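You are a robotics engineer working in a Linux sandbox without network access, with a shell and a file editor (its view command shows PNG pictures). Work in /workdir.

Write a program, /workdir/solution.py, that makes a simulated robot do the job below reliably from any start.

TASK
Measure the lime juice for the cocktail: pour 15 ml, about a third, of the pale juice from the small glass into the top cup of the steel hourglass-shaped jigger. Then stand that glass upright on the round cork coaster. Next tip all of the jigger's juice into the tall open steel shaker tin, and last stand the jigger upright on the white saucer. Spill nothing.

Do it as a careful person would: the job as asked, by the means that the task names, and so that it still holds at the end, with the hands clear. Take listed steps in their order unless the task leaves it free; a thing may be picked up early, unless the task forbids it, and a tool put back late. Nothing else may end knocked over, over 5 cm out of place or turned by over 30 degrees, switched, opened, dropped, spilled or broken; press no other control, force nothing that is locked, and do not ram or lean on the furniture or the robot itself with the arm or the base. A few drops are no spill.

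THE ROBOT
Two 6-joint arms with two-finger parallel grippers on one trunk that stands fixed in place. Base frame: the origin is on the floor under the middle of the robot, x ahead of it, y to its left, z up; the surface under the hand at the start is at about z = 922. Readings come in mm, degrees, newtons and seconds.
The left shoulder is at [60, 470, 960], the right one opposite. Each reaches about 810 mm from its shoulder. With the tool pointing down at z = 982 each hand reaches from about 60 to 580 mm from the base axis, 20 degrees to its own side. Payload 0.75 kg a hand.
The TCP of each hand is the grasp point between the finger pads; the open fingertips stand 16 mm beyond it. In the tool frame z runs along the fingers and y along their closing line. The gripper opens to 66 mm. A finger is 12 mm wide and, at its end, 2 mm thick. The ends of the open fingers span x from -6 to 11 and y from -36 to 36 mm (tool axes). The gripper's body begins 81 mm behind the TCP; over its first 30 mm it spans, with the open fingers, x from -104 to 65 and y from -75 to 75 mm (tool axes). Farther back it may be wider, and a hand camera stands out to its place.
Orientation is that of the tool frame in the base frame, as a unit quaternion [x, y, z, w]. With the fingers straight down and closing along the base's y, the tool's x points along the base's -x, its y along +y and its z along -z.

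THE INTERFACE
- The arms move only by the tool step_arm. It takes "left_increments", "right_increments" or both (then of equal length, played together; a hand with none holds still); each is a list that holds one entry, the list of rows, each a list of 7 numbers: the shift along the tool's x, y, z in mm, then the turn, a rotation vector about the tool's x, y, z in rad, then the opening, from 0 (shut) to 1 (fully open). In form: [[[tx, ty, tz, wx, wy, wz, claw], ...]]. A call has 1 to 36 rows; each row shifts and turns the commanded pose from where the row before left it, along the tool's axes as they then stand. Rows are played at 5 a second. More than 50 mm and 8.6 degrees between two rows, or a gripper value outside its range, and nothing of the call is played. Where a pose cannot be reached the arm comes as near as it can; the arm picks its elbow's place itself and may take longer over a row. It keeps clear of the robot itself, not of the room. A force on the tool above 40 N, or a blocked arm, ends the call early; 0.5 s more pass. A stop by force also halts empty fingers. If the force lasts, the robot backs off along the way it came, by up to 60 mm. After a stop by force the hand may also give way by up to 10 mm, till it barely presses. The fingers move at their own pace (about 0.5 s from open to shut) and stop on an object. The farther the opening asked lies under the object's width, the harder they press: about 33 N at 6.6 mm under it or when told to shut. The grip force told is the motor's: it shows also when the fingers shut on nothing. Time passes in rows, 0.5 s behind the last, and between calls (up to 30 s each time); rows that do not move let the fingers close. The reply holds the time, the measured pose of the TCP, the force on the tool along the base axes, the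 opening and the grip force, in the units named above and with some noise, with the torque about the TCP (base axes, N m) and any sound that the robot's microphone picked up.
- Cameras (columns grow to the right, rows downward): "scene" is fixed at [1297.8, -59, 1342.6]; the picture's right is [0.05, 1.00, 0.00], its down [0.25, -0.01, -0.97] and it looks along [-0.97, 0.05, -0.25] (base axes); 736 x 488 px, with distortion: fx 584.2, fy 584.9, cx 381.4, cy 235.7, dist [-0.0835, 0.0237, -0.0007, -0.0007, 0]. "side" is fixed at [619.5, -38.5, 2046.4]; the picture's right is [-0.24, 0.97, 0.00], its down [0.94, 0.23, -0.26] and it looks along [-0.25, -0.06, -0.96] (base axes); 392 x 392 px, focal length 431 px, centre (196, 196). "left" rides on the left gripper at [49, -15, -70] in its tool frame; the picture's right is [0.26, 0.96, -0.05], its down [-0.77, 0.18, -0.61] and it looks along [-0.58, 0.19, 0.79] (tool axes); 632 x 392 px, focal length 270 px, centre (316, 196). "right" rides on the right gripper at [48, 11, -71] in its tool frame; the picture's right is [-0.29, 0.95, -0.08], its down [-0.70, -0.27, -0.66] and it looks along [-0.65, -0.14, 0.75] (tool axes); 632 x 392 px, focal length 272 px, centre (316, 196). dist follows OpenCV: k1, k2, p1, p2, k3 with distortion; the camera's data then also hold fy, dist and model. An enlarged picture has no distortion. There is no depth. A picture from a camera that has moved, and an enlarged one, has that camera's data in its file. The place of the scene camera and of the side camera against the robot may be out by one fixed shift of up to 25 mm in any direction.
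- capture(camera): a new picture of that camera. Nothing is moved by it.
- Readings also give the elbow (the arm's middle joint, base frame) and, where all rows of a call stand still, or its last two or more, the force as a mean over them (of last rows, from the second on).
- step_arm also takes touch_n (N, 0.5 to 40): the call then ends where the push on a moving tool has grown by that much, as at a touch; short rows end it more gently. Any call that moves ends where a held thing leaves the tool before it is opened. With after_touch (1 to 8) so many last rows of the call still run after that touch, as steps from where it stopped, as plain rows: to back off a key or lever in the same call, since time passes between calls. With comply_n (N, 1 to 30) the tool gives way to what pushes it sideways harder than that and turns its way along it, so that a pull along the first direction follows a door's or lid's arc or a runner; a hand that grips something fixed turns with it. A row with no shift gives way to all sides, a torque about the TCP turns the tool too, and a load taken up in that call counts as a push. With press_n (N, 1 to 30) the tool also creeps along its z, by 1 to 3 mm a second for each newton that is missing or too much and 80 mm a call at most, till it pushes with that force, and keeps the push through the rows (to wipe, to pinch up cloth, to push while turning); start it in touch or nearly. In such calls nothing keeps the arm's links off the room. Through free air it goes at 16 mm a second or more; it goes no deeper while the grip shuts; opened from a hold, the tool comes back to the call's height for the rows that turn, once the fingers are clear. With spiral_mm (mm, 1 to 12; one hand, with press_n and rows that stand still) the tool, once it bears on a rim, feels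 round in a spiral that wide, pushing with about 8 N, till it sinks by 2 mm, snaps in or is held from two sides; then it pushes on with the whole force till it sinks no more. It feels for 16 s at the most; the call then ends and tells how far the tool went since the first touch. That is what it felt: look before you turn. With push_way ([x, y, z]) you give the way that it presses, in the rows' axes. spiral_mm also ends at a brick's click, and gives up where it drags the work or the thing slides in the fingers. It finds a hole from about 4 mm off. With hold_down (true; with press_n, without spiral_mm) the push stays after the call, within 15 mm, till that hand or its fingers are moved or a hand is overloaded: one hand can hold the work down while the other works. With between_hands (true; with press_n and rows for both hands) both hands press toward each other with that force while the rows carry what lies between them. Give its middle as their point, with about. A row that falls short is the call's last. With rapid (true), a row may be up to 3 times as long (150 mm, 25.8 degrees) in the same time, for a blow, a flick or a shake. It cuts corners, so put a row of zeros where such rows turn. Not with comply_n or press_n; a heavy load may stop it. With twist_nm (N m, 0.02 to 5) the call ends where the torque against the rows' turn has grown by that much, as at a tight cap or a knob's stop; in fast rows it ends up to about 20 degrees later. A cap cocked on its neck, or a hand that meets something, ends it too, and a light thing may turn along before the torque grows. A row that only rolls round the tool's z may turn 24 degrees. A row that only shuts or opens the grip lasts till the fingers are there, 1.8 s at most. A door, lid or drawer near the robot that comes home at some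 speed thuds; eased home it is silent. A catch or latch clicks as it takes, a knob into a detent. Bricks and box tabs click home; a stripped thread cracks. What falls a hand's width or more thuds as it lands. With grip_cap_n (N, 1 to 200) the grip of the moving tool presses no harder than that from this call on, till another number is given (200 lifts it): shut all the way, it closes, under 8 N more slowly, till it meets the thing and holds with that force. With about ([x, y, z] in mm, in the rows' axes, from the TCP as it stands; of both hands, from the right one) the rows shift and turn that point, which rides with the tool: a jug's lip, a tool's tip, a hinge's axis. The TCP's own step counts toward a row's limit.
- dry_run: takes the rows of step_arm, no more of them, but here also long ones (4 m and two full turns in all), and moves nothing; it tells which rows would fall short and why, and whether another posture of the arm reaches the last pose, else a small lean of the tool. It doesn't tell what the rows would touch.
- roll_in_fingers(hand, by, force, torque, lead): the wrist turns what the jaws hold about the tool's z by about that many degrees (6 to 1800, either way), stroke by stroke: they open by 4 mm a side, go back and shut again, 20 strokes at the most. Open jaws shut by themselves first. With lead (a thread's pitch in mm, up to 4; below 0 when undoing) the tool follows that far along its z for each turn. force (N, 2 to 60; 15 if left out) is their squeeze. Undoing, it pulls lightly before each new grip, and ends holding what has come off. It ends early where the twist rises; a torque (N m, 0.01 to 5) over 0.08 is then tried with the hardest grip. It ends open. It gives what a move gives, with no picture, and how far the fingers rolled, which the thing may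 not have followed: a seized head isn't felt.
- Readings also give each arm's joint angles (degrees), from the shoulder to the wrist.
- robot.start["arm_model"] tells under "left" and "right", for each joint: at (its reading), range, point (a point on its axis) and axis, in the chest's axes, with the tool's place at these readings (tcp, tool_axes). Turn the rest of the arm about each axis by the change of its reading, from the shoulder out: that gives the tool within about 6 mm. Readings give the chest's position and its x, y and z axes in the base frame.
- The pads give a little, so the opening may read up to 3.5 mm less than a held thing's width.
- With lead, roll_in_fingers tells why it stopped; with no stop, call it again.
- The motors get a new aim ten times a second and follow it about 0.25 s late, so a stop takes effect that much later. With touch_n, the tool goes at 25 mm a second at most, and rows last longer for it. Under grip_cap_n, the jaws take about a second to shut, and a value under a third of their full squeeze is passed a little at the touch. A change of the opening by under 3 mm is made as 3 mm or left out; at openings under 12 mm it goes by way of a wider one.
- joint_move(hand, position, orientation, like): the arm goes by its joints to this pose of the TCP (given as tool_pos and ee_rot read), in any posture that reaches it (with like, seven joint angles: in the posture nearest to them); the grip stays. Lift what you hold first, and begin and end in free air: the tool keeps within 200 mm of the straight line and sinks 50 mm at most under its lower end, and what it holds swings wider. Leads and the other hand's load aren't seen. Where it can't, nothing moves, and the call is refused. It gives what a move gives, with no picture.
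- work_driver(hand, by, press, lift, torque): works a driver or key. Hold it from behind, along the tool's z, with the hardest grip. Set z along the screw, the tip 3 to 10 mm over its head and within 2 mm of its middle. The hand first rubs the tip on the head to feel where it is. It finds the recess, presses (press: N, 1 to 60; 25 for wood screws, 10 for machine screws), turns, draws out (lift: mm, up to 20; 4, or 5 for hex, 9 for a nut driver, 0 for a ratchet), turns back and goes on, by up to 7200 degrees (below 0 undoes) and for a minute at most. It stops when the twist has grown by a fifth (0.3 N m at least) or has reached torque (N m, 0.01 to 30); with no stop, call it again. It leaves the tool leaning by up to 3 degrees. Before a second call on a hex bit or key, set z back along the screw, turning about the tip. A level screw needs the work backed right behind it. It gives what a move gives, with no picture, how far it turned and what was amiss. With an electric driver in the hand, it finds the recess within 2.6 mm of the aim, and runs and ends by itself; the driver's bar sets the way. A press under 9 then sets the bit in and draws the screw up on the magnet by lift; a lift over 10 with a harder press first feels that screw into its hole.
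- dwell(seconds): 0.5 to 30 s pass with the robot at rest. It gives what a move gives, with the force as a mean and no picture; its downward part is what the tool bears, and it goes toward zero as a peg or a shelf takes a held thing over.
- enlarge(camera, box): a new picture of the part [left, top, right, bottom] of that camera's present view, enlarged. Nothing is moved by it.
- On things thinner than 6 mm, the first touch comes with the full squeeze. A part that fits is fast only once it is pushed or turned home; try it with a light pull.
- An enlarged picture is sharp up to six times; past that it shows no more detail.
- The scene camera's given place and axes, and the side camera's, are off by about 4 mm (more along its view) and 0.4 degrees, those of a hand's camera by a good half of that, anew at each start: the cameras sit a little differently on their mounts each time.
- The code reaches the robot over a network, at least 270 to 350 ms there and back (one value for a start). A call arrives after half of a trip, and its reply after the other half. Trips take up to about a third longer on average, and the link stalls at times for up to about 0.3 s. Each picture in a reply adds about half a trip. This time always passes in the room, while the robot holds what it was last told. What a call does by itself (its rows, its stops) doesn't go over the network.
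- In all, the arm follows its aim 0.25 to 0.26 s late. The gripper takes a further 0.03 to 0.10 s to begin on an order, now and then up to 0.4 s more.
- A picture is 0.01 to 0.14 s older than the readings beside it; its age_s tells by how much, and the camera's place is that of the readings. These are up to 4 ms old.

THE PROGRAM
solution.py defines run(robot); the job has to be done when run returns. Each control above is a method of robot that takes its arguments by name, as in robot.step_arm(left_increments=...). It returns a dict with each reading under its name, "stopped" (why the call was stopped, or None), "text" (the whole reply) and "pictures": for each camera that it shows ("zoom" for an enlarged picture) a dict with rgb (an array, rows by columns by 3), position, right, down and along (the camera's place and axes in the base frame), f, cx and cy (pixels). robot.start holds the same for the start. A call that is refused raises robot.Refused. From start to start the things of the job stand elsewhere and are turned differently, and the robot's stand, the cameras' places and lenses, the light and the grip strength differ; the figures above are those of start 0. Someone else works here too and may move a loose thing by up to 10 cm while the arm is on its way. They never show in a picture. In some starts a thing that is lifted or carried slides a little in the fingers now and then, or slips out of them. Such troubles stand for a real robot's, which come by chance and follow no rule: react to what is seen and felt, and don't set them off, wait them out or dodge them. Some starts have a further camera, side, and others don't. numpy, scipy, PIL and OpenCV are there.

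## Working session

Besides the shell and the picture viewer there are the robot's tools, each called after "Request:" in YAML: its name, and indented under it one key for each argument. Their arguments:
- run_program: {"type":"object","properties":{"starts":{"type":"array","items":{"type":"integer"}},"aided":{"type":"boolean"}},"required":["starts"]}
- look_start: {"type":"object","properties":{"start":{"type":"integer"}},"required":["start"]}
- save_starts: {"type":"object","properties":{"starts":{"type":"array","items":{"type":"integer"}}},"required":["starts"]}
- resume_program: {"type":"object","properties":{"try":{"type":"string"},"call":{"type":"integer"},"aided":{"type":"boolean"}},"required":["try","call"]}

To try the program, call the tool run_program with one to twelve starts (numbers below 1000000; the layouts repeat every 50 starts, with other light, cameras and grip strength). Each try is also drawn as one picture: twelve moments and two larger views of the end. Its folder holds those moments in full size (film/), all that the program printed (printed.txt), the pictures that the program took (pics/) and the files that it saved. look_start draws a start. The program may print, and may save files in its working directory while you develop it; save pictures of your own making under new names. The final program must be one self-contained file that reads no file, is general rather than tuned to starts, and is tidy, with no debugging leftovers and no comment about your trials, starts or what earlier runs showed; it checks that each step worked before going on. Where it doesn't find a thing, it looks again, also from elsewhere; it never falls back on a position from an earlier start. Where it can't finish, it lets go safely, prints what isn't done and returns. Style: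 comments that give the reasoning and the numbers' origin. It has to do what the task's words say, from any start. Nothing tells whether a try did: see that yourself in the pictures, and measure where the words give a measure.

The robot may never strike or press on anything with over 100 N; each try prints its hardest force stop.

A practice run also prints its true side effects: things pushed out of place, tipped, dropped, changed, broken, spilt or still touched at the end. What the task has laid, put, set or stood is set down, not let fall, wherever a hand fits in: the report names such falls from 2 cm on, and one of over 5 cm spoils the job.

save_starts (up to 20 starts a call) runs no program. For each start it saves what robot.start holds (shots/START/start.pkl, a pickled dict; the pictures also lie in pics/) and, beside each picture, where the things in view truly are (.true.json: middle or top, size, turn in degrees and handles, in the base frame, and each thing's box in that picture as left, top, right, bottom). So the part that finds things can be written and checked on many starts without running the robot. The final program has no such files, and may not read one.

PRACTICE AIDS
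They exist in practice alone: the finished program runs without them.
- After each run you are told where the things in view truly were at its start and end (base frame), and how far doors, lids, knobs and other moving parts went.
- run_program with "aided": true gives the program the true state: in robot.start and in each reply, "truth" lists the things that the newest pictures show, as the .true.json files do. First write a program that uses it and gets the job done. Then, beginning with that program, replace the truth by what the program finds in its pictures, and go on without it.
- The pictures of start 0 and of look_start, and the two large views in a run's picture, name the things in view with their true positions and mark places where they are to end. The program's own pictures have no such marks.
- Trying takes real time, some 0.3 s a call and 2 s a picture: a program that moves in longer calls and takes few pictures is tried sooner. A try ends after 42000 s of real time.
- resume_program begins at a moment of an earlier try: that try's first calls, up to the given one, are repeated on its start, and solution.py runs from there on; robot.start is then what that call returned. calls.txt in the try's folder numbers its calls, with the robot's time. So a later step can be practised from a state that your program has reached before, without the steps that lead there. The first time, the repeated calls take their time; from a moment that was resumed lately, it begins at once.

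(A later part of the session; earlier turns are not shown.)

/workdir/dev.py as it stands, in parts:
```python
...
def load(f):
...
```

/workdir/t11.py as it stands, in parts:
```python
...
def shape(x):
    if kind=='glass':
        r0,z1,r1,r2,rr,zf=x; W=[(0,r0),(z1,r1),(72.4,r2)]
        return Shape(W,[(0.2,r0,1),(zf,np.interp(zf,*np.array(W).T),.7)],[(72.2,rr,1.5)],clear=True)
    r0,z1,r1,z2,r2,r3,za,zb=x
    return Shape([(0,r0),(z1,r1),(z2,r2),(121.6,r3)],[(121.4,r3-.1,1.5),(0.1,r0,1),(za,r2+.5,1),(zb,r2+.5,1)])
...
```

View /workdir/pics/m.jpg

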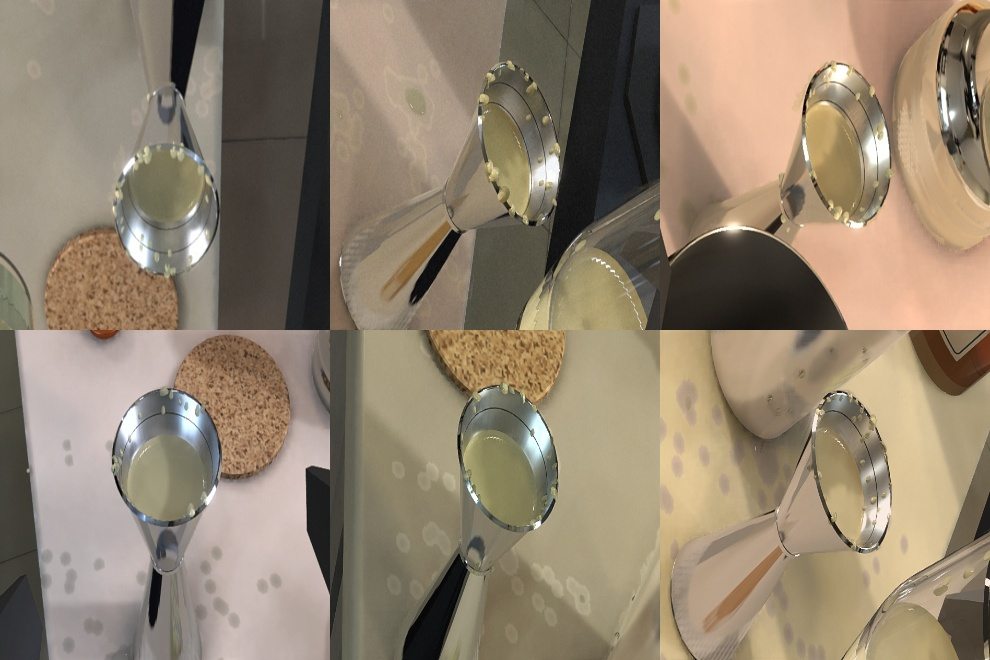

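View /workdir/runs/046_start117/film.png

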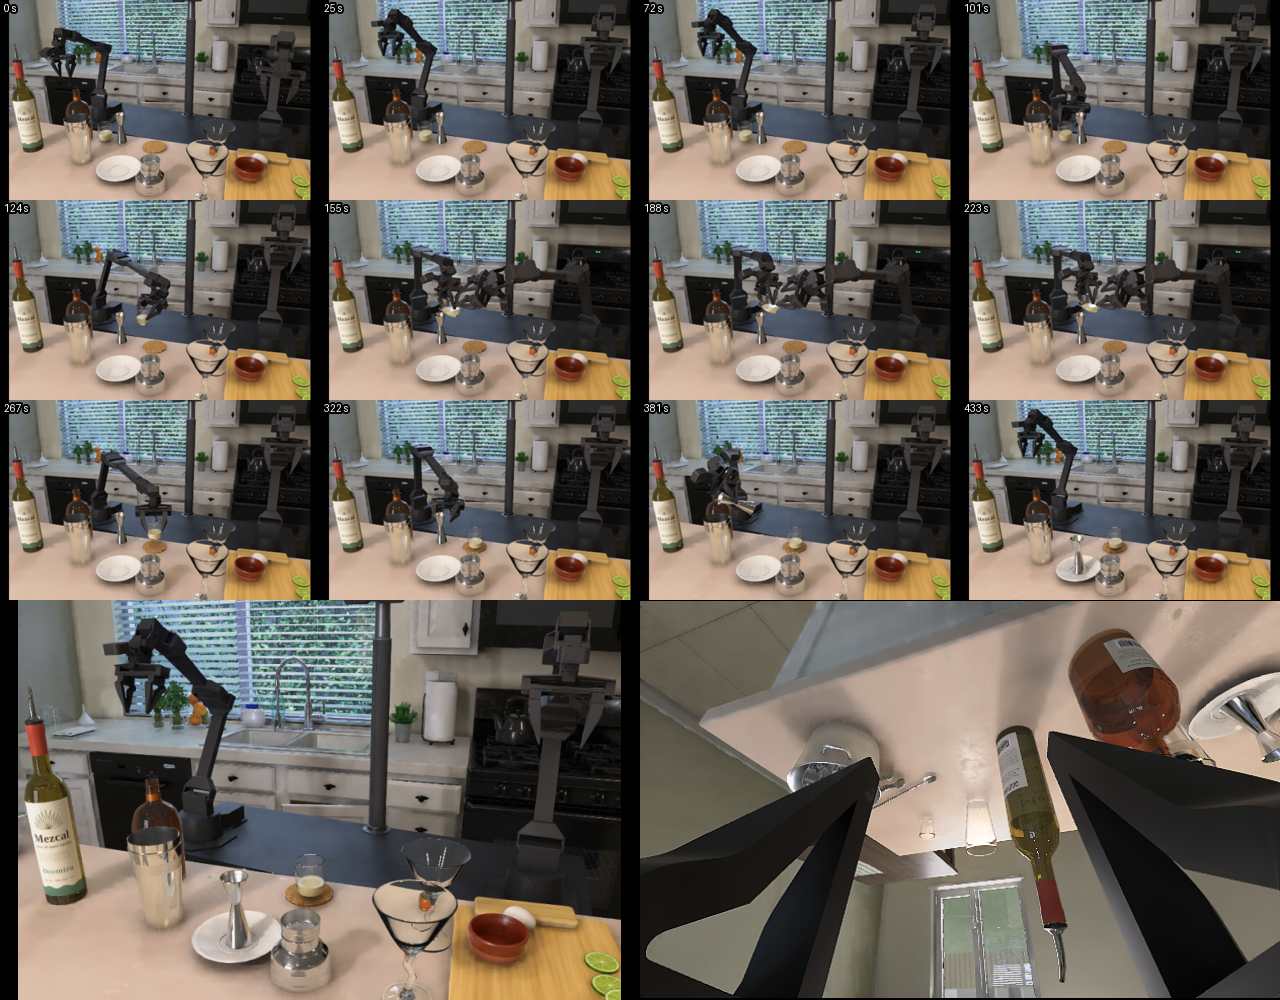

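Request:
run_program:
  starts: [102,104,105,110,113,114]

```text
start 102: the program ran to its end; ended at 469 s after 246 calls; force stops 0; side effects: none; picture: runs/047_start102/film.png
truly, at the start (base frame, mm): lime juice glass middle [412.0, -115.0, 947.0], turned -5.0 degrees; jigger middle [471.0, 1.0, 972.0], turned -15.0 degrees; coaster top [418.0, 109.0, 917.0], turned -97.0 degrees; shaker tin middle [509.0, -136.0, 994.0], turned -107.0 degrees; salt saucer top [677.0, -78.0, 917.0], turned -146.0 degrees; garnish board middle [384.0, 448.0, 934.0], turned 93.0 degrees; egg middle [434.0, 434.0, 947.0], turned -44.0 degrees; bottle pourer middle [527.0, -396.0, 1284.0], turned -125.0 degrees; mezcal bottle middle [527.0, -396.0, 1086.0], turned -125.0 degrees; terracotta dish middle [504.0, 398.0, 947.0], turned 91.0 degrees; lime wheel middle [497.0, 560.0, 929.0], turned 116.0 degrees; lime middle [413.0, 663.0, 934.0], turned 121.0 degrees; orange liqueur bottle middle [457.0, -251.0, 1020.0], turned 75.0 degrees; martini glass middle [493.0, 245.0, 994.0], turned 61.0 degrees; cutting board middle [552.0, 467.0, 919.0], turned 93.0 degrees; lime wheel middle [555.0, 562.0, 929.0], turned 91.0 degrees
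truly, at the end (base frame, mm): lime juice glass middle [417.0, 106.0, 953.0], turned 18.0 degrees; jigger middle [680.0, -75.0, 978.0], turned -55.0 degrees; coaster top [418.0, 108.0, 917.0], turned -97.0 degrees; shaker tin middle [509.0, -136.0, 994.0], turned -107.0 degrees; salt saucer top [677.0, -78.0, 917.0], turned -146.0 degrees; bottle pourer middle [527.0, -396.0, 1284.0], turned -125.0 degrees; garnish board middle [384.0, 448.0, 934.0], turned 93.0 degrees; egg middle [434.0, 434.0, 947.0], turned -44.0 degrees; mezcal bottle middle [527.0, -396.0, 1086.0], turned -125.0 degrees; orange liqueur bottle middle [457.0, -251.0, 1020.0], turned 75.0 degrees; terracotta dish middle [504.0, 398.0, 947.0], turned 91.0 degrees; lime middle [413.0, 663.0, 934.0], turned 121.0 degrees; lime wheel middle [497.0, 560.0, 929.0], turned 116.0 degrees; martini glass middle [493.0, 245.0, 994.0], turned 61.0 degrees; ice cube middle [415.0, -782.0, 1000.0], turned 159.0 degrees; ice cube middle [456.0, -763.0, 1000.0], turned 81.0 degrees
Done, with 15.1 ml.

start 104: the program ran to its end; ended at 382 s after 194 calls; force stops 0; side effects: none; picture: runs/047_start104/film.png
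truly, at the start (base frame, mm): lime juice glass middle [360.0, -156.0, 955.0], turned -156.0 degrees; jigger middle [418.0, -80.0, 980.0], turned 130.0 degrees; coaster top [424.0, 80.0, 925.0], turned 117.0 degrees; shaker tin middle [562.0, -212.0, 1002.0], turned 83.0 degrees; salt saucer top [598.0, -76.0, 925.0], turned 99.0 degrees; bottle pourer middle [481.0, -406.0, 1292.0], turned -128.0 degrees; mezcal bottle middle [481.0, -406.0, 1094.0], turned -128.0 degrees; garnish board middle [442.0, 414.0, 942.0], turned 90.0 degrees; orange liqueur bottle middle [434.0, -285.0, 1028.0], turned 129.0 degrees; egg middle [492.0, 398.0, 955.0], turned -47.0 degrees; lime middle [447.0, 618.0, 942.0], turned 119.0 degrees; bottle cap middle [412.0, 257.0, 931.0], turned 102.0 degrees; lime middle [439.0, 698.0, 942.0], turned -171.0 degrees; lime wheel middle [562.0, 521.0, 937.0], turned 113.0 degrees; terracotta dish middle [560.0, 359.0, 955.0], turned 88.0 degrees; martini glass middle [516.0, 210.0, 1002.0], turned 54.0 degrees
truly, at the end (base frame, mm): lime juice glass middle [424.0, 83.0, 961.0], turned -159.0 degrees; jigger middle [603.0, -72.0, 986.0], turned 86.0 degrees; coaster top [425.0, 80.0, 925.0], turned 117.0 degrees; shaker tin middle [562.0, -212.0, 1002.0], turned 83.0 degrees; salt saucer top [598.0, -76.0, 925.0], turned 99.0 degrees; bottle pourer middle [481.0, -406.0, 1292.0], turned -128.0 degrees; mezcal bottle middle [481.0, -406.0, 1094.0], turned -128.0 degrees; garnish board middle [442.0, 414.0, 942.0], turned 90.0 degrees; orange liqueur bottle middle [434.0, -285.0, 1028.0], turned 129.0 degrees; egg middle [492.0, 398.0, 955.0], turned -47.0 degrees; lime middle [447.0, 618.0, 942.0], turned 119.0 degrees; bottle cap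 middle [412.0, 257.0, 931.0], turned 102.0 degrees; lime middle [439.0, 698.0, 942.0], turned -171.0 degrees; lime wheel middle [562.0, 521.0, 937.0], turned 113.0 degrees; terracotta dish middle [560.0, 359.0, 955.0], turned 88.0 degrees; martini glass middle [516.0, 210.0, 1002.0], turned 54.0 degrees
Done, with 14.8 ml.

start 105: the program ran to its end; ended at 382 s after 199 calls; force stops 0; side effects: none; picture: runs/047_start105/film.png
truly, at the start (base frame, mm): lime juice glass middle [302.0, -210.0, 953.0], turned -83.0 degrees; jigger middle [485.0, -103.0, 978.0], turned 115.0 degrees; coaster top [336.0, -60.0, 923.0], turned 90.0 degrees; shaker tin middle [445.0, -276.0, 1000.0], turned 38.0 degrees; salt saucer top [646.0, -230.0, 923.0], turned 50.0 degrees; orange liqueur bottle middle [378.0, -407.0, 1026.0], turned 71.0 degrees; bottle pourer middle [492.0, -549.0, 1289.0], turned 127.0 degrees; mezcal bottle middle [492.0, -549.0, 1092.0], turned 127.0 degrees; lime middle [437.0, 520.0, 940.0], turned 115.0 degrees; lime middle [434.0, 601.0, 940.0], turned -175.0 degrees; garnish board middle [405.0, 286.0, 940.0], turned 99.0 degrees; lime wheel middle [507.0, 410.0, 935.0], turned 122.0 degrees; egg middle [457.0, 278.0, 952.0], turned -40.0 degrees; salt cup middle [544.0, 514.0, 942.0], turned 28.0 degrees; lime wheel middle [564.0, 417.0, 935.0], turned 97.0 degrees; bottle stopper middle [560.0, 610.0, 933.0], turned 85.0 degrees
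truly, at the end (base frame, mm): lime juice glass middle [338.0, -58.0, 959.0], turned -32.0 degrees; jigger middle [645.0, -229.0, 984.0], turned 63.0 degrees; coaster top [336.0, -60.0, 923.0], turned 90.0 degrees; shaker tin middle [445.0, -276.0, 1000.0], turned 38.0 degrees; salt saucer top [646.0, -230.0, 923.0], turned 50.0 degrees; bottle pourer middle [492.0, -549.0, 1289.0], turned 127.0 degrees; orange liqueur bottle middle [378.0, -407.0, 1026.0], turned 71.0 degrees; mezcal bottle middle [492.0, -549.0, 1092.0], turned 127.0 degrees; lime middle [437.0, 520.0, 940.0], turned 115.0 degrees; lime middle [434.0, 601.0, 940.0], turned -175.0 degrees; garnish board middle [405.0, 286.0, 940.0], turned 99.0 degrees; lime wheel middle [507.0, 410.0, 935.0], turned 122.0 degrees; egg middle [457.0, 278.0, 952.0], turned -40.0 degrees; salt cup middle [544.0, 514.0, 942.0], turned 28.0 degrees; lime wheel middle [564.0, 417.0, 935.0], turned 97.0 degrees
Done, with 15.4 ml.

start 110: the program ran to its end; ended at 479 s after 262 calls; force stops 0; side effects: none; picture: runs/047_start110/film.png
truly, at the start (base frame, mm): lime juice glass middle [400.0, -74.0, 962.0], turned 53.0 degrees; jigger middle [382.0, 24.0, 987.0], turned 124.0 degrees; coaster top [415.0, 140.0, 932.0], turned -59.0 degrees; shaker tin middle [586.0, -105.0, 1009.0], turned -40.0 degrees; salt saucer top [614.0, 49.0, 932.0], turned 82.0 degrees; garnish board middle [378.0, 497.0, 949.0], turned 99.0 degrees; egg middle [430.0, 488.0, 962.0], turned -44.0 degrees; martini glass middle [478.0, 349.0, 1009.0], turned 78.0 degrees; ice cube middle [454.0, -653.0, 1015.0], turned 165.0 degrees; ice cube middle [486.0, -621.0, 1015.0], turned 118.0 degrees; terracotta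 dish middle [503.0, 459.0, 962.0], turned 97.0 degrees; bottle cap middle [381.0, 311.0, 938.0], turned 64.0 degrees; ice cube middle [497.0, -665.0, 1015.0], turned 133.0 degrees; ice cube middle [465.0, -696.0, 1015.0], turned -145.0 degrees; ice cube middle [530.0, -633.0, 1015.0], turned 40.0 degrees; lime wheel middle [481.0, 620.0, 944.0], turned 122.0 degrees
truly, at the end (base frame, mm): lime juice glass middle [416.0, 138.0, 968.0], turned 33.0 degrees; jigger middle [617.0, 46.0, 993.0], turned 123.0 degrees; coaster top [415.0, 140.0, 932.0], turned -59.0 degrees; shaker tin middle [586.0, -105.0, 1009.0], turned -40.0 degrees; salt saucer top [614.0, 49.0, 932.0], turned 82.0 degrees; garnish board middle [378.0, 497.0, 949.0], turned 99.0 degrees; egg middle [430.0, 488.0, 962.0], turned -44.0 degrees; martini glass middle [478.0, 349.0, 1009.0], turned 78.0 degrees; ice cube middle [454.0, -653.0, 1015.0], turned 165.0 degrees; ice cube middle [486.0, -621.0, 1015.0], turned 118.0 degrees; bottle cap middle [381.0, 311.0, 938.0], turned 64.0 degrees; terracotta dish middle [503.0, 459.0, 962.0], turned 97.0 degrees; ice cube middle [465.0, -696.0, 1015.0], turned -145.0 degrees; ice cube middle [497.0, -665.0, 1015.0], turned 133.0 degrees; ice cube middle [530.0, -633.0, 1015.0], turned 40.0 degrees; ice cube middle [497.0, -665.0, 991.0], turned 99.0 degrees
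Trying again: the way over the tin is no longer free.
Done, with 15.2 ml.

start 113: the program ran to its end; ended at 496 s after 254 calls; force stops 0; side effects: none; picture: runs/047_start113/film.png
truly, at the start (base frame, mm): lime juice glass middle [348.0, -64.0, 955.0], turned -95.0 degrees; jigger middle [451.0, -27.0, 980.0], turned 145.0 degrees; coaster top [457.0, 101.0, 925.0], turned -21.0 degrees; shaker tin middle [506.0, -135.0, 1002.0], turned -169.0 degrees; salt saucer top [670.0, -98.0, 925.0], turned 89.0 degrees; orange liqueur bottle middle [349.0, -280.0, 1028.0], turned 120.0 degrees; garnish board middle [459.0, 491.0, 943.0], turned 89.0 degrees; bottle pourer middle [525.0, -375.0, 1292.0], turned 137.0 degrees; mezcal bottle middle [525.0, -375.0, 1094.0], turned 137.0 degrees; egg middle [509.0, 474.0, 955.0], turned -59.0 degrees; martini glass middle [510.0, 312.0, 1002.0], turned 64.0 degrees; bottle cap middle [405.0, 276.0, 931.0], turned 82.0 degrees; ice cube middle [354.0, -744.0, 1008.0], turned 125.0 degrees; ice cube middle [399.0, -750.0, 1008.0], turned 48.0 degrees; terracotta dish middle [576.0, 433.0, 955.0], turned 87.0 degrees; ice cube middle [395.0, -750.0, 984.0], turned 72.0 degrees
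truly, at the end (base frame, mm): lime juice glass middle [457.0, 100.0, 961.0], turned -72.0 degrees; jigger middle [671.0, -98.0, 986.0], turned -167.0 degrees; coaster top [457.0, 101.0, 925.0], turned -21.0 degrees; shaker tin middle [506.0, -135.0, 1002.0], turned -169.0 degrees; salt saucer top [670.0, -98.0, 925.0], turned 89.0 degrees; bottle pourer middle [525.0, -375.0, 1292.0], turned 137.0 degrees; orange liqueur bottle middle [349.0, -280.0, 1028.0], turned 120.0 degrees; mezcal bottle middle [525.0, -375.0, 1094.0], turned 137.0 degrees; garnish board middle [459.0, 491.0, 943.0], turned 89.0 degrees; ice cube middle [354.0, -744.0, 1008.0], turned 125.0 degrees; egg middle [509.0, 474.0, 955.0], turned -59.0 degrees; martini glass middle [510.0, 312.0, 1002.0], turned 64.0 degrees; ice cube middle [399.0, -750.0, 1008.0], turned 48.0 degrees; ice cube middle [326.0, -779.0, 1008.0], turned 172.0 degrees; ice cube middle [395.0, -750.0, 984.0], turned 72.0 degrees; bottle cap middle [405.0, 276.0, 931.0], turned 82.0 degrees
Done, with 14.6 ml.

start 114: the program ran to its end; ended at 359 s after 194 calls; force stops 0; side effects: none; picture: runs/047_start114/film.png
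truly, at the start (base frame, mm): lime juice glass middle [355.0, -124.0, 948.0], turned 8.0 degrees; jigger middle [333.0, -12.0, 973.0], turned -21.0 degrees; coaster top [369.0, 116.0, 918.0], turned 117.0 degrees; shaker tin middle [600.0, -219.0, 995.0], turned -175.0 degrees; salt saucer top [533.0, -52.0, 918.0], turned -167.0 degrees; garnish board middle [343.0, 444.0, 936.0], turned 94.0 degrees; egg middle [393.0, 431.0, 948.0], turned -42.0 degrees; orange liqueur bottle middle [398.0, -298.0, 1021.0], turned 72.0 degrees; martini glass middle [432.0, 290.0, 995.0], turned 60.0 degrees; terracotta dish middle [464.0, 397.0, 948.0], turned 92.0 degrees; lime wheel middle [455.0, 558.0, 930.0], turned 117.0 degrees; bottle pourer middle [527.0, -330.0, 1285.0], turned 172.0 degrees; mezcal bottle middle [527.0, -330.0, 1087.0], turned 172.0 degrees; lime middle [369.0, 660.0, 935.0], turned 122.0 degrees; ice cube middle [437.0, -699.0, 1001.0], turned 139.0 degrees; cutting board middle [510.0, 466.0, 920.0], turned 93.0 degrees
truly, at the end (base frame, mm): lime juice glass middle [368.0, 117.0, 954.0], turned 0.0 degrees; jigger middle [531.0, -50.0, 979.0], turned -23.0 degrees; coaster top [369.0, 117.0, 918.0], turned 117.0 degrees; shaker tin middle [600.0, -219.0, 995.0], turned -175.0 degrees; salt saucer top [533.0, -52.0, 918.0], turned -167.0 degrees; bottle pourer middle [527.0, -330.0, 1285.0], turned 172.0 degrees; garnish board middle [343.0, 444.0, 936.0], turned 94.0 degrees; egg middle [393.0, 431.0, 948.0], turned -42.0 degrees; orange liqueur bottle middle [398.0, -298.0, 1021.0], turned 72.0 degrees; martini glass middle [432.0, 290.0, 995.0], turned 60.0 degrees; mezcal bottle middle [527.0, -330.0, 1087.0], turned 172.0 degrees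; terracotta dish middle [464.0, 397.0, 948.0], turned 92.0 degrees; ice cube middle [437.0, -699.0, 1001.0], turned 139.0 degrees; lime middle [369.0, 660.0, 935.0], turned 122.0 degrees; lime wheel middle [455.0, 558.0, 930.0], turned 117.0 degrees; ice cube middle [480.0, -685.0, 1001.0], turned 92.0 degrees
Done, with 14.3 ml.
```

```bash
cd /workdir; cp solution.py sol_047.py; grep -nE "LOG|SHOW|TRUTH|CHECKPOINT|truth|open\(|pickle|#D" solution.py; grep -nE -i "#.*\b(trial|run|runs|start [0-9]|tried|earlier)\b" solution.py
```

```text
871:# roll of the wrist alone. At the aim tilt it runs hardest; its lip is then inset from the near rim
1471:        self.poured = self.unread = 0.0  # the ml seen in the jigger, and those meant to run since
```

Request:
run_program:
  starts: [40,41,42,43,44]

```text
start 40: the program ran to its end; ended at 401 s after 205 calls; force stops 0; side effects: none; picture: runs/048_start40/film.png
truly, at the start (base frame, mm): 
truly, at the end (base frame, mm): 
Done, with 14.4 ml.

start 41: the program ran to its end; ended at 398 s after 208 calls; force stops 0; side effects: none; picture: runs/048_start41/film.png
truly, at the start (base frame, mm): lime juice glass middle [321.0, -18.0, 960.0], turned -82.0 degrees; jigger middle [411.0, 26.0, 985.0], turned 11.0 degrees; coaster top [333.0, 159.0, 930.0], turned -109.0 degrees; shaker tin middle [437.0, -72.0, 1007.0], turned -139.0 degrees; salt saucer top [603.0, -30.0, 930.0], turned 29.0 degrees; egg middle [360.0, 474.0, 960.0], turned -60.0 degrees; garnish board middle [308.0, 485.0, 947.0], turned 95.0 degrees; terracotta dish middle [430.0, 439.0, 959.0], turned 93.0 degrees; martini glass middle [442.0, 335.0, 1006.0], turned 66.0 degrees; lime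 wheel middle [419.0, 600.0, 942.0], turned 118.0 degrees; bottle cap middle [305.0, 302.0, 935.0], turned 135.0 degrees; cutting board middle [476.0, 509.0, 932.0], turned 94.0 degrees; ice cube middle [410.0, -705.0, 1013.0], turned 168.0 degrees; orange liqueur bottle middle [399.0, -243.0, 1033.0], turned 49.0 degrees; mezcal bottle middle [542.0, -328.0, 1099.0], turned 135.0 degrees; bottle pourer middle [542.0, -328.0, 1297.0], turned 135.0 degrees
truly, at the end (base frame, mm): lime juice glass middle [332.0, 155.0, 966.0], turned -71.0 degrees; jigger middle [600.0, -36.0, 991.0], turned -10.0 degrees; coaster top [333.0, 159.0, 930.0], turned -109.0 degrees; shaker tin middle [437.0, -72.0, 1007.0], turned -139.0 degrees; salt saucer top [603.0, -30.0, 930.0], turned 29.0 degrees; egg middle [360.0, 474.0, 960.0], turned -60.0 degrees; garnish board middle [308.0, 485.0, 947.0], turned 95.0 degrees; bottle pourer middle [542.0, -328.0, 1297.0], turned 135.0 degrees; martini glass middle [442.0, 335.0, 1006.0], turned 66.0 degrees; terracotta dish middle [430.0, 439.0, 959.0], turned 93.0 degrees; bottle cap middle [305.0, 302.0, 935.0], turned 135.0 degrees; ice cube middle [441.0, -672.0, 1013.0], turned 121.0 degrees; lime wheel middle [419.0, 600.0, 942.0], turned 118.0 degrees; orange liqueur bottle middle [399.0, -243.0, 1033.0], turned 49.0 degrees; ice cube middle [410.0, -705.0, 1013.0], turned 168.0 degrees; mezcal bottle middle [542.0, -328.0, 1099.0], turned 135.0 degrees
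Done, with 14.4 ml.

start 42: the program ran to its end; ended at 468 s after 248 calls; force stops 0; side effects: none; picture: runs/048_start42/film.png
truly, at the start (base frame, mm): 
truly, at the end (base frame, mm): 
Done, with 15.0 ml.

start 43: the program ran to its end; ended at 559 s after 272 calls; force stops 0; side effects: none; picture: runs/048_start43/film.png
truly, at the start (base frame, mm): 
truly, at the end (base frame, mm): 
Done, with 15.0 ml.

start 44: the program ran to its end; ended at 631 s after 323 calls; force stops 1, the hardest at 40 N; side effects: none; picture: runs/048_start44/film.png
truly, at the start (base frame, mm): lime juice glass middle [335.0, -90.0, 963.0], turned 150.0 degrees; jigger middle [488.0, -67.0, 988.0], turned -160.0 degrees; coaster top [397.0, 133.0, 933.0], turned -176.0 degrees; shaker tin middle [487.0, -154.0, 1010.0], turned 95.0 degrees; salt saucer top [621.0, -94.0, 934.0], turned 180.0 degrees; garnish board middle [355.0, 439.0, 951.0], turned 95.0 degrees; egg middle [405.0, 427.0, 963.0], turned -41.0 degrees; mezcal bottle middle [476.0, -382.0, 1102.0], turned -120.0 degrees; bottle pourer middle [476.0, -382.0, 1300.0], turned -120.0 degrees; terracotta dish middle [477.0, 394.0, 963.0], turned 93.0 degrees; lime wheel middle [465.0, 555.0, 945.0], turned 118.0 degrees; orange liqueur bottle middle [383.0, -246.0, 1036.0], turned 102.0 degrees; lime middle [391.0, 658.0, 951.0], turned 120.0 degrees; ice cube middle [401.0, -732.0, 1016.0], turned 113.0 degrees; cutting board middle [522.0, 464.0, 935.0], turned 94.0 degrees; lime wheel middle [523.0, 558.0, 945.0], turned 93.0 degrees
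truly, at the end (base frame, mm): lime juice glass middle [400.0, 134.0, 969.0], turned -131.0 degrees; jigger middle [618.0, -92.0, 995.0], turned -154.0 degrees; coaster top [398.0, 133.0, 933.0], turned -176.0 degrees; shaker tin middle [487.0, -154.0, 1010.0], turned 95.0 degrees; salt saucer top [621.0, -94.0, 934.0], turned 180.0 degrees; bottle pourer middle [476.0, -382.0, 1300.0], turned -120.0 degrees; mezcal bottle middle [476.0, -382.0, 1102.0], turned -120.0 degrees; garnish board middle [355.0, 439.0, 951.0], turned 95.0 degrees; egg middle [405.0, 427.0, 963.0], turned -41.0 degrees; orange liqueur bottle middle [383.0, -246.0, 1036.0], turned 102.0 degrees; terracotta dish middle [477.0, 394.0, 963.0], turned 93.0 degrees; lime wheel middle [465.0, 555.0, 945.0], turned 118.0 degrees; lime middle [391.0, 658.0, 951.0], turned 120.0 degrees; ice cube middle [401.0, -732.0, 1016.0], turned 113.0 degrees; ice cube middle [366.0, -761.0, 1016.0], turned 160.0 degrees; martini glass middle [479.0, 238.0, 1010.0], turned 54.0 degrees
Done, with 15.9 ml.
```

```bash
cd /workdir; cmp solution.py sol_047.py && echo same; ls runs | tail -7; ls runs/048_start40 runs/048_start40/film; ls runs/048_start40/pics | wc -l; ls runs/048_start40/pics | head -6; python3 - <<'E'
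import cv2,numpy as np
ims=[cv2.imread(f'runs/048_start{s}/film.png')[600:,:640] for s in range(40,45)]
ims.append(ims[0]*0)
cv2.imwrite('pics/end_40_44.jpg',np.vstack([np.hstack(ims[i:i+2]) for i in (0,2,4)]))
E
```

```text
same
047_start113
047_start114
048_start40
048_start41
048_start42
048_start43
048_start44
runs/048_start40:
calls.txt
film
film.png
pics
printed.txt
solution.py

runs/048_start40/film:
00_0s.png
01_26s.png
02_74s.png
03_104s.png
04_129s.png
05_155s.png
06_174s.png
07_210s.png
08_255s.png
09_301s.png
10_356s.png
11_401s.png
240
000_left.json
000_left.png
000_right.json
000_right.png
000_scene.json
000_scene.png
```

View /workdir/pics/end_40_44.jpg

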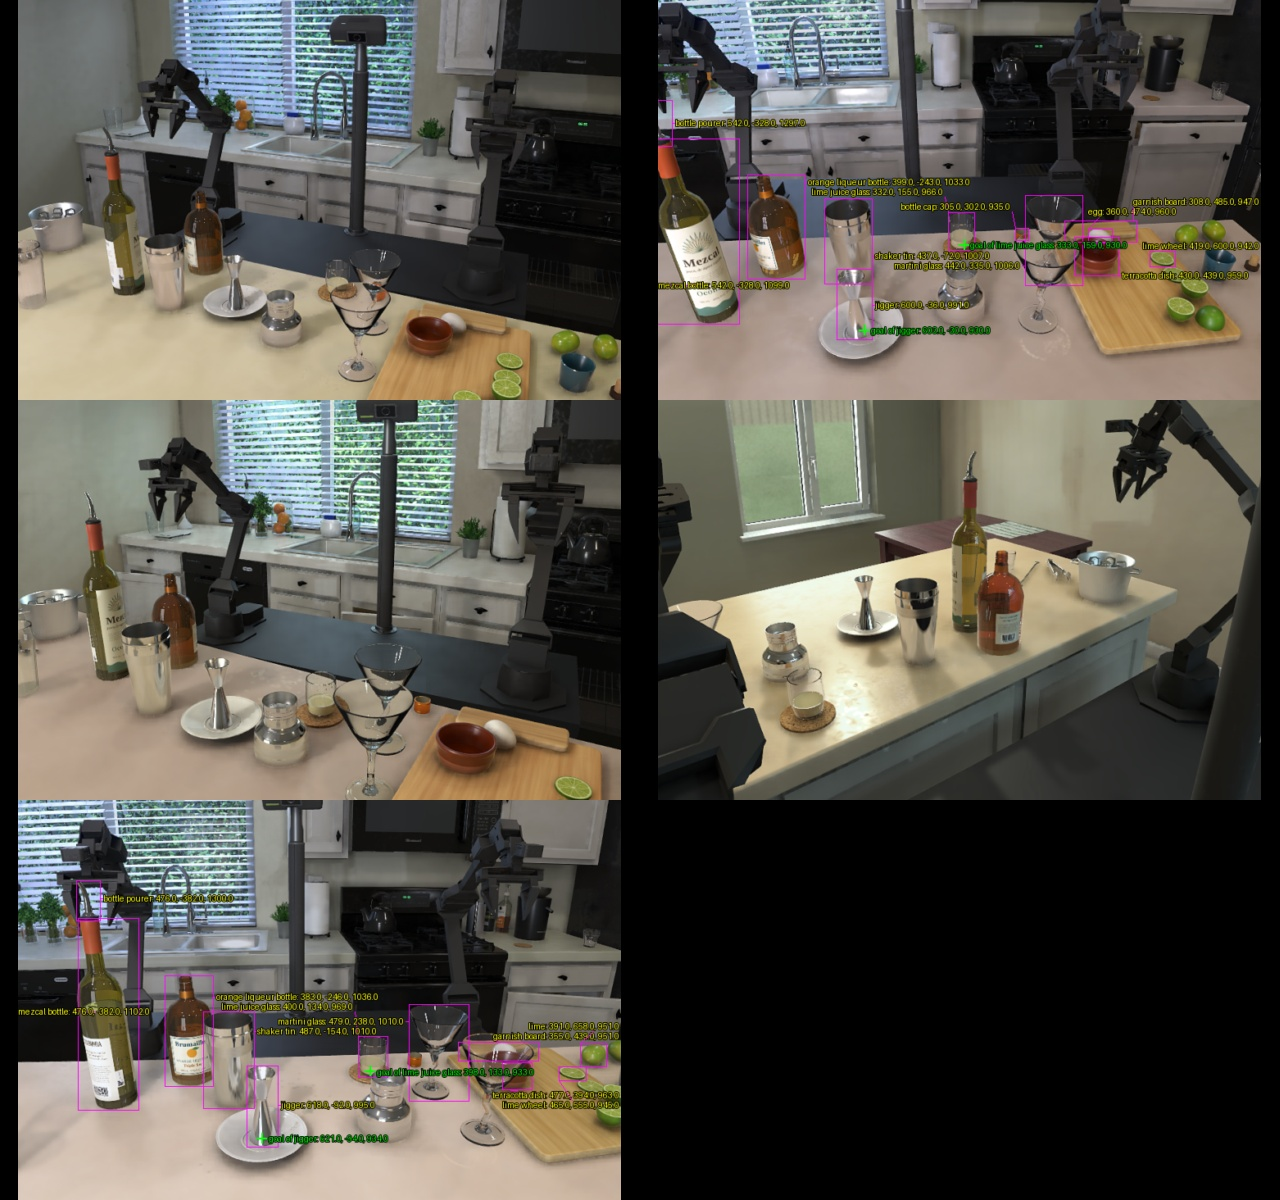

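Request:
run_program:
  starts: [45,46,47,48,49]

```text
start 45: the program ran to its end; ended at 572 s after 309 calls; force stops 0; side effects: none; picture: runs/049_start45/film.png
truly, at the start (base frame, mm): 
truly, at the end (base frame, mm): lime juice glass middle [365.0, 205.0, 963.0], turned -175.0 degrees; jigger middle [623.0, -2.0, 988.0], turned -175.0 degrees; coaster top [364.0, 206.0, 927.0], turned -179.0 degrees; shaker tin middle [526.0, -169.0, 1004.0], turned -149.0 degrees; salt saucer top [623.0, -3.0, 927.0], turned 85.0 degrees; bottle pourer middle [499.0, -319.0, 1294.0], turned 172.0 degrees; ice cube middle [368.0, -626.0, 1010.0], turned 117.0 degrees; egg middle [333.0, 512.0, 957.0], turned -46.0 degrees; ice cube middle [335.0, -657.0, 1010.0], turned 164.0 degrees; martini glass middle [416.0, 364.0, 1004.0], turned 50.0 degrees; garnish board middle [284.0, 528.0, 944.0], turned 90.0 degrees; ice cube middle [365.0, -629.0, 986.0], turned 83.0 degrees; ice cube middle [411.0, -639.0, 1010.0], turned 39.0 degrees; ice cube middle [378.0, -670.0, 1010.0], turned 132.0 degrees; ice cube middle [336.0, -660.0, 986.0], turned -175.0 degrees; terracotta dish middle [401.0, 473.0, 957.0], turned 88.0 degrees
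Done, with 14.6 ml.

start 46: the program ran to its end; ended at 511 s after 259 calls; force stops 0; side effects: none; picture: runs/049_start46/film.png
truly, at the start (base frame, mm): lime juice glass middle [385.0, -132.0, 962.0], turned 97.0 degrees; jigger middle [389.0, -53.0, 987.0], turned -11.0 degrees; coaster top [407.0, 105.0, 931.0], turned -168.0 degrees; shaker tin middle [480.0, 9.0, 1009.0], turned -176.0 degrees; salt saucer top [634.0, 8.0, 932.0], turned 172.0 degrees; egg middle [375.0, 480.0, 962.0], turned -32.0 degrees; garnish board middle [323.0, 486.0, 949.0], turned 103.0 degrees; martini glass middle [432.0, 334.0, 1009.0], turned 77.0 degrees; terracotta dish middle [450.0, 457.0, 961.0], turned 101.0 degrees; lime wheel middle [416.0, 616.0, 944.0], turned 126.0 degrees; orange liqueur bottle middle [405.0, -248.0, 1035.0], turned 93.0 degrees; bottle cap middle [341.0, 284.0, 938.0], turned 108.0 degrees; cutting board middle [485.0, 533.0, 934.0], turned 102.0 degrees; ice cube middle [496.0, -656.0, 1015.0], turned 97.0 degrees; lime middle [315.0, 705.0, 949.0], turned 127.0 degrees; lime wheel middle [473.0, 627.0, 944.0], turned 101.0 degrees
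truly, at the end (base frame, mm): lime juice glass middle [405.0, 112.0, 967.0], turned 123.0 degrees; jigger middle [638.0, 8.0, 993.0], turned -79.0 degrees; coaster top [407.0, 105.0, 932.0], turned -168.0 degrees; shaker tin middle [480.0, 9.0, 1009.0], turned -176.0 degrees; salt saucer top [634.0, 8.0, 932.0], turned 172.0 degrees; garnish board middle [323.0, 486.0, 949.0], turned 103.0 degrees; egg middle [375.0, 480.0, 962.0], turned -32.0 degrees; martini glass middle [432.0, 334.0, 1009.0], turned 77.0 degrees; terracotta dish middle [450.0, 457.0, 961.0], turned 101.0 degrees; ice cube middle [454.0, -673.0, 1015.0], turned 144.0 degrees; bottle cap middle [341.0, 284.0, 938.0], turned 108.0 degrees; orange liqueur bottle middle [405.0, -248.0, 1035.0], turned 93.0 degrees; lime wheel middle [416.0, 616.0, 944.0], turned 126.0 degrees; ice cube middle [496.0, -656.0, 1015.0], turned 97.0 degrees; lime middle [315.0, 705.0, 949.0], turned 127.0 degrees; ice cube middle [449.0, -718.0, 1015.0], turned -166.0 degrees
Done, with 16.7 ml.

start 47: the program ran to its end; ended at 685 s after 349 calls; force stops 0; side effects: none; picture: runs/049_start47/film.png
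truly, at the start (base frame, mm): lime juice glass middle [313.0, -253.0, 952.0], turned -86.0 degrees; jigger middle [511.0, -60.0, 977.0], turned 11.0 degrees; coaster top [352.0, -13.0, 922.0], turned -91.0 degrees; shaker tin middle [454.0, -197.0, 999.0], turned 141.0 degrees; salt saucer top [665.0, -113.0, 922.0], turned 156.0 degrees; orange liqueur bottle middle [385.0, -329.0, 1025.0], turned 103.0 degrees; lime middle [336.0, 576.0, 939.0], turned 123.0 degrees; garnish board middle [336.0, 349.0, 939.0], turned 100.0 degrees; egg middle [387.0, 341.0, 952.0], turned -36.0 degrees; lime wheel middle [436.0, 474.0, 934.0], turned 123.0 degrees; bottle pourer middle [543.0, -424.0, 1289.0], turned 125.0 degrees; mezcal bottle middle [543.0, -424.0, 1091.0], turned 125.0 degrees; lime middle [322.0, 655.0, 939.0], turned -167.0 degrees; lime wheel middle [494.0, 481.0, 934.0], turned 98.0 degrees; salt cup middle [459.0, 599.0, 941.0], turned 55.0 degrees; terracotta dish middle [461.0, 314.0, 952.0], turned 98.0 degrees
truly, at the end (base frame, mm): lime juice glass middle [349.0, -11.0, 958.0], turned -14.0 degrees; jigger middle [666.0, -111.0, 983.0], turned 35.0 degrees; coaster top [352.0, -13.0, 922.0], turned -91.0 degrees; shaker tin middle [454.0, -197.0, 999.0], turned 141.0 degrees; salt saucer top [665.0, -113.0, 922.0], turned 156.0 degrees; bottle pourer middle [543.0, -424.0, 1289.0], turned 125.0 degrees; orange liqueur bottle middle [385.0, -329.0, 1025.0], turned 103.0 degrees; lime middle [336.0, 576.0, 939.0], turned 123.0 degrees; garnish board middle [336.0, 349.0, 939.0], turned 100.0 degrees; egg middle [387.0, 341.0, 952.0], turned -36.0 degrees; mezcal bottle middle [543.0, -424.0, 1091.0], turned 125.0 degrees; lime wheel middle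 [436.0, 474.0, 934.0], turned 123.0 degrees; lime middle [322.0, 655.0, 939.0], turned -167.0 degrees; terracotta dish middle [461.0, 314.0, 952.0], turned 98.0 degrees; lime wheel middle [494.0, 481.0, 934.0], turned 98.0 degrees; salt cup middle [459.0, 599.0, 941.0], turned 55.0 degrees
Trying again: the jigger doesn't fill.
Done, with 14.3 ml.

start 48: the program ran to its end; ended at 491 s after 247 calls; force stops 0; side effects: none; picture: runs/049_start48/film.png
truly, at the start (base frame, mm): lime juice glass middle [328.0, -63.0, 950.0], turned -120.0 degrees; jigger middle [278.0, 88.0, 975.0], turned -175.0 degrees; coaster top [288.0, 211.0, 920.0], turned -153.0 degrees; shaker tin middle [522.0, -154.0, 997.0], turned -52.0 degrees; salt saucer top [619.0, 59.0, 920.0], turned 108.0 degrees; martini glass middle [393.0, 374.0, 997.0], turned 74.0 degrees; egg middle [338.0, 527.0, 950.0], turned -44.0 degrees; garnish board middle [286.0, 532.0, 937.0], turned 102.0 degrees; terracotta dish middle [412.0, 502.0, 950.0], turned 100.0 degrees; ice cube middle [402.0, -661.0, 1003.0], turned 108.0 degrees; ice cube middle [365.0, -686.0, 1003.0], turned 155.0 degrees; bottle cap middle [265.0, 325.0, 926.0], turned 121.0 degrees; ice cube middle [399.0, -663.0, 979.0], turned 75.0 degrees; martini glass middle [517.0, 398.0, 997.0], turned -91.0 degrees; bottle pourer middle [498.0, -295.0, 1287.0], turned -176.0 degrees; mezcal bottle middle [498.0, -295.0, 1089.0], turned -176.0 degrees
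truly, at the end (base frame, mm): lime juice glass middle [292.0, 207.0, 956.0], turned -129.0 degrees; jigger middle [622.0, 64.0, 981.0], turned 161.0 degrees; coaster top [289.0, 211.0, 920.0], turned -153.0 degrees; shaker tin middle [522.0, -154.0, 997.0], turned -52.0 degrees; salt saucer top [619.0, 59.0, 920.0], turned 108.0 degrees; bottle pourer middle [498.0, -295.0, 1287.0], turned -176.0 degrees; martini glass middle [393.0, 374.0, 997.0], turned 74.0 degrees; egg middle [338.0, 527.0, 950.0], turned -44.0 degrees; garnish board middle [286.0, 532.0, 937.0], turned 102.0 degrees; ice cube middle [402.0, -661.0, 1003.0], turned 108.0 degrees; terracotta dish middle [412.0, 502.0, 950.0], turned 100.0 degrees; ice cube middle [365.0, -686.0, 1003.0], turned 155.0 degrees; bottle cap middle [265.0, 325.0, 926.0], turned 121.0 degrees; mezcal bottle middle [498.0, -295.0, 1089.0], turned -176.0 degrees; ice cube middle [399.0, -663.0, 979.0], turned 75.0 degrees; martini glass middle [517.0, 398.0, 997.0], turned -91.0 degrees
Done, with 14.2 ml.

start 49: the program ran to its end; ended at 411 s after 211 calls; force stops 0; side effects: none; picture: runs/049_start49/film.png
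truly, at the start (base frame, mm): lime juice glass middle [370.0, -176.0, 961.0], turned 82.0 degrees; jigger middle [360.0, -89.0, 986.0], turned -52.0 degrees; coaster top [410.0, 57.0, 931.0], turned -2.0 degrees; shaker tin middle [500.0, -300.0, 1008.0], turned -100.0 degrees; salt saucer top [628.0, -134.0, 932.0], turned 69.0 degrees; mezcal bottle middle [455.0, -457.0, 1100.0], turned 178.0 degrees; bottle pourer middle [455.0, -457.0, 1298.0], turned 178.0 degrees; orange liqueur bottle middle [385.0, -366.0, 1034.0], turned 118.0 degrees; garnish board middle [411.0, 382.0, 948.0], turned 88.0 degrees; egg middle [460.0, 364.0, 961.0], turned -47.0 degrees; lime middle [485.0, 597.0, 949.0], turned 114.0 degrees; lime wheel middle [534.0, 484.0, 943.0], turned 111.0 degrees; terracotta dish middle [527.0, 322.0, 961.0], turned 86.0 degrees; lime wheel middle [592.0, 480.0, 943.0], turned 86.0 degrees; ice cube middle [361.0, -801.0, 1014.0], turned 108.0 degrees; cutting board middle [580.0, 387.0, 933.0], turned 87.0 degrees
truly, at the end (base frame, mm): lime juice glass middle [410.0, 62.0, 967.0], turned 62.0 degrees; jigger middle [628.0, -137.0, 993.0], turned -80.0 degrees; coaster top [410.0, 57.0, 931.0], turned -2.0 degrees; shaker tin middle [500.0, -300.0, 1008.0], turned -100.0 degrees; salt saucer top [628.0, -134.0, 932.0], turned 69.0 degrees; bottle pourer middle [455.0, -457.0, 1298.0], turned 178.0 degrees; mezcal bottle middle [455.0, -457.0, 1100.0], turned 178.0 degrees; orange liqueur bottle middle [385.0, -366.0, 1034.0], turned 118.0 degrees; garnish board middle [411.0, 382.0, 948.0], turned 88.0 degrees; egg middle [460.0, 364.0, 961.0], turned -47.0 degrees; lime middle [485.0, 597.0, 949.0], turned 114.0 degrees; lime wheel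 middle [534.0, 484.0, 943.0], turned 111.0 degrees; ice cube middle [361.0, -801.0, 1014.0], turned 108.0 degrees; terracotta dish middle [527.0, 322.0, 961.0], turned 86.0 degrees; ice cube middle [324.0, -826.0, 1014.0], turned 155.0 degrees; martini glass middle [517.0, 209.0, 1008.0], turned 64.0 degrees
Trying again: the way over the jigger is no longer free.
Done, with 15.8 ml.
```

```bash
cd /workdir; ls runs/049_start47/pics | sed -n 9,14p; python3 - <<'E'
import glob,json,cv2,numpy as np
tiles=[];seq=[]
for s in range(40,50):
    d=glob.glob(f'runs/04[89]_start{s}')[0]
    fs=sorted(glob.glob(d+'/pics/*zoom*.png'))
    info=[]
    for f in fs:
        j=json.load(open(f[:-4]+'.json')); h,w=cv2.imread(f).shape[:2]
        info.append((f,w/j['f'],h/j['f'],j))
    scene=np.array(json.load(open(d+'/pics/000_scene.json'))['position'])
    idx=[i for i,(f,a,b,j) in enumerate(info) if a<.2 and np.linalg.norm(np.array(j['position'])-scene)<5]
    print(s,len(idx),[info[i][0][-12:-9] for i in idx])
    def tile(f,t):
        im=cv2.resize(cv2.imread(f),(330,330),interpolation=cv2.INTER_AREA); cv2.putText(im,t,(5,22),0,.7,(0,255,255),2); return im
    tiles.append(tile(info[idx[-1]+1][0],str(s)))
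    if s==47: seq=[tile(info[i+k][0],f'47 #{n+1}') for k in (1,0) for n,i in enumerate(idx)]
while len(tiles)%4: tiles.append(tiles[0]*0)
cv2.imwrite('pics/levels_40_49.jpg',np.vstack([np.hstack(tiles[i:i+4]) for i in range(0,len(tiles),4)]))
while len(seq)%4: seq.append(seq[0]*0)
cv2.imwrite('pics/levels_47.jpg',np.vstack([np.hstack(seq[i:i+4]) for i in range(0,len(seq),4)]))
E
```

```text
005_zoom.json
005_zoom.png
007_zoom.json
007_zoom.png
010_zoom.json
010_zoom.png
40 2 ['102', '127']
41 2 ['105', '127']
42 2 ['151', '172']
43 5 ['097', '119', '147', '169', '194']
44 3 ['102', '126', '148']
45 5 ['094', '117', '141', '163', '184']
46 2 ['100', '123']
47 6 ['096', '118', '140', '161', '186', '235']
48 2 ['100', '123']
49 2 ['099', '138']
```

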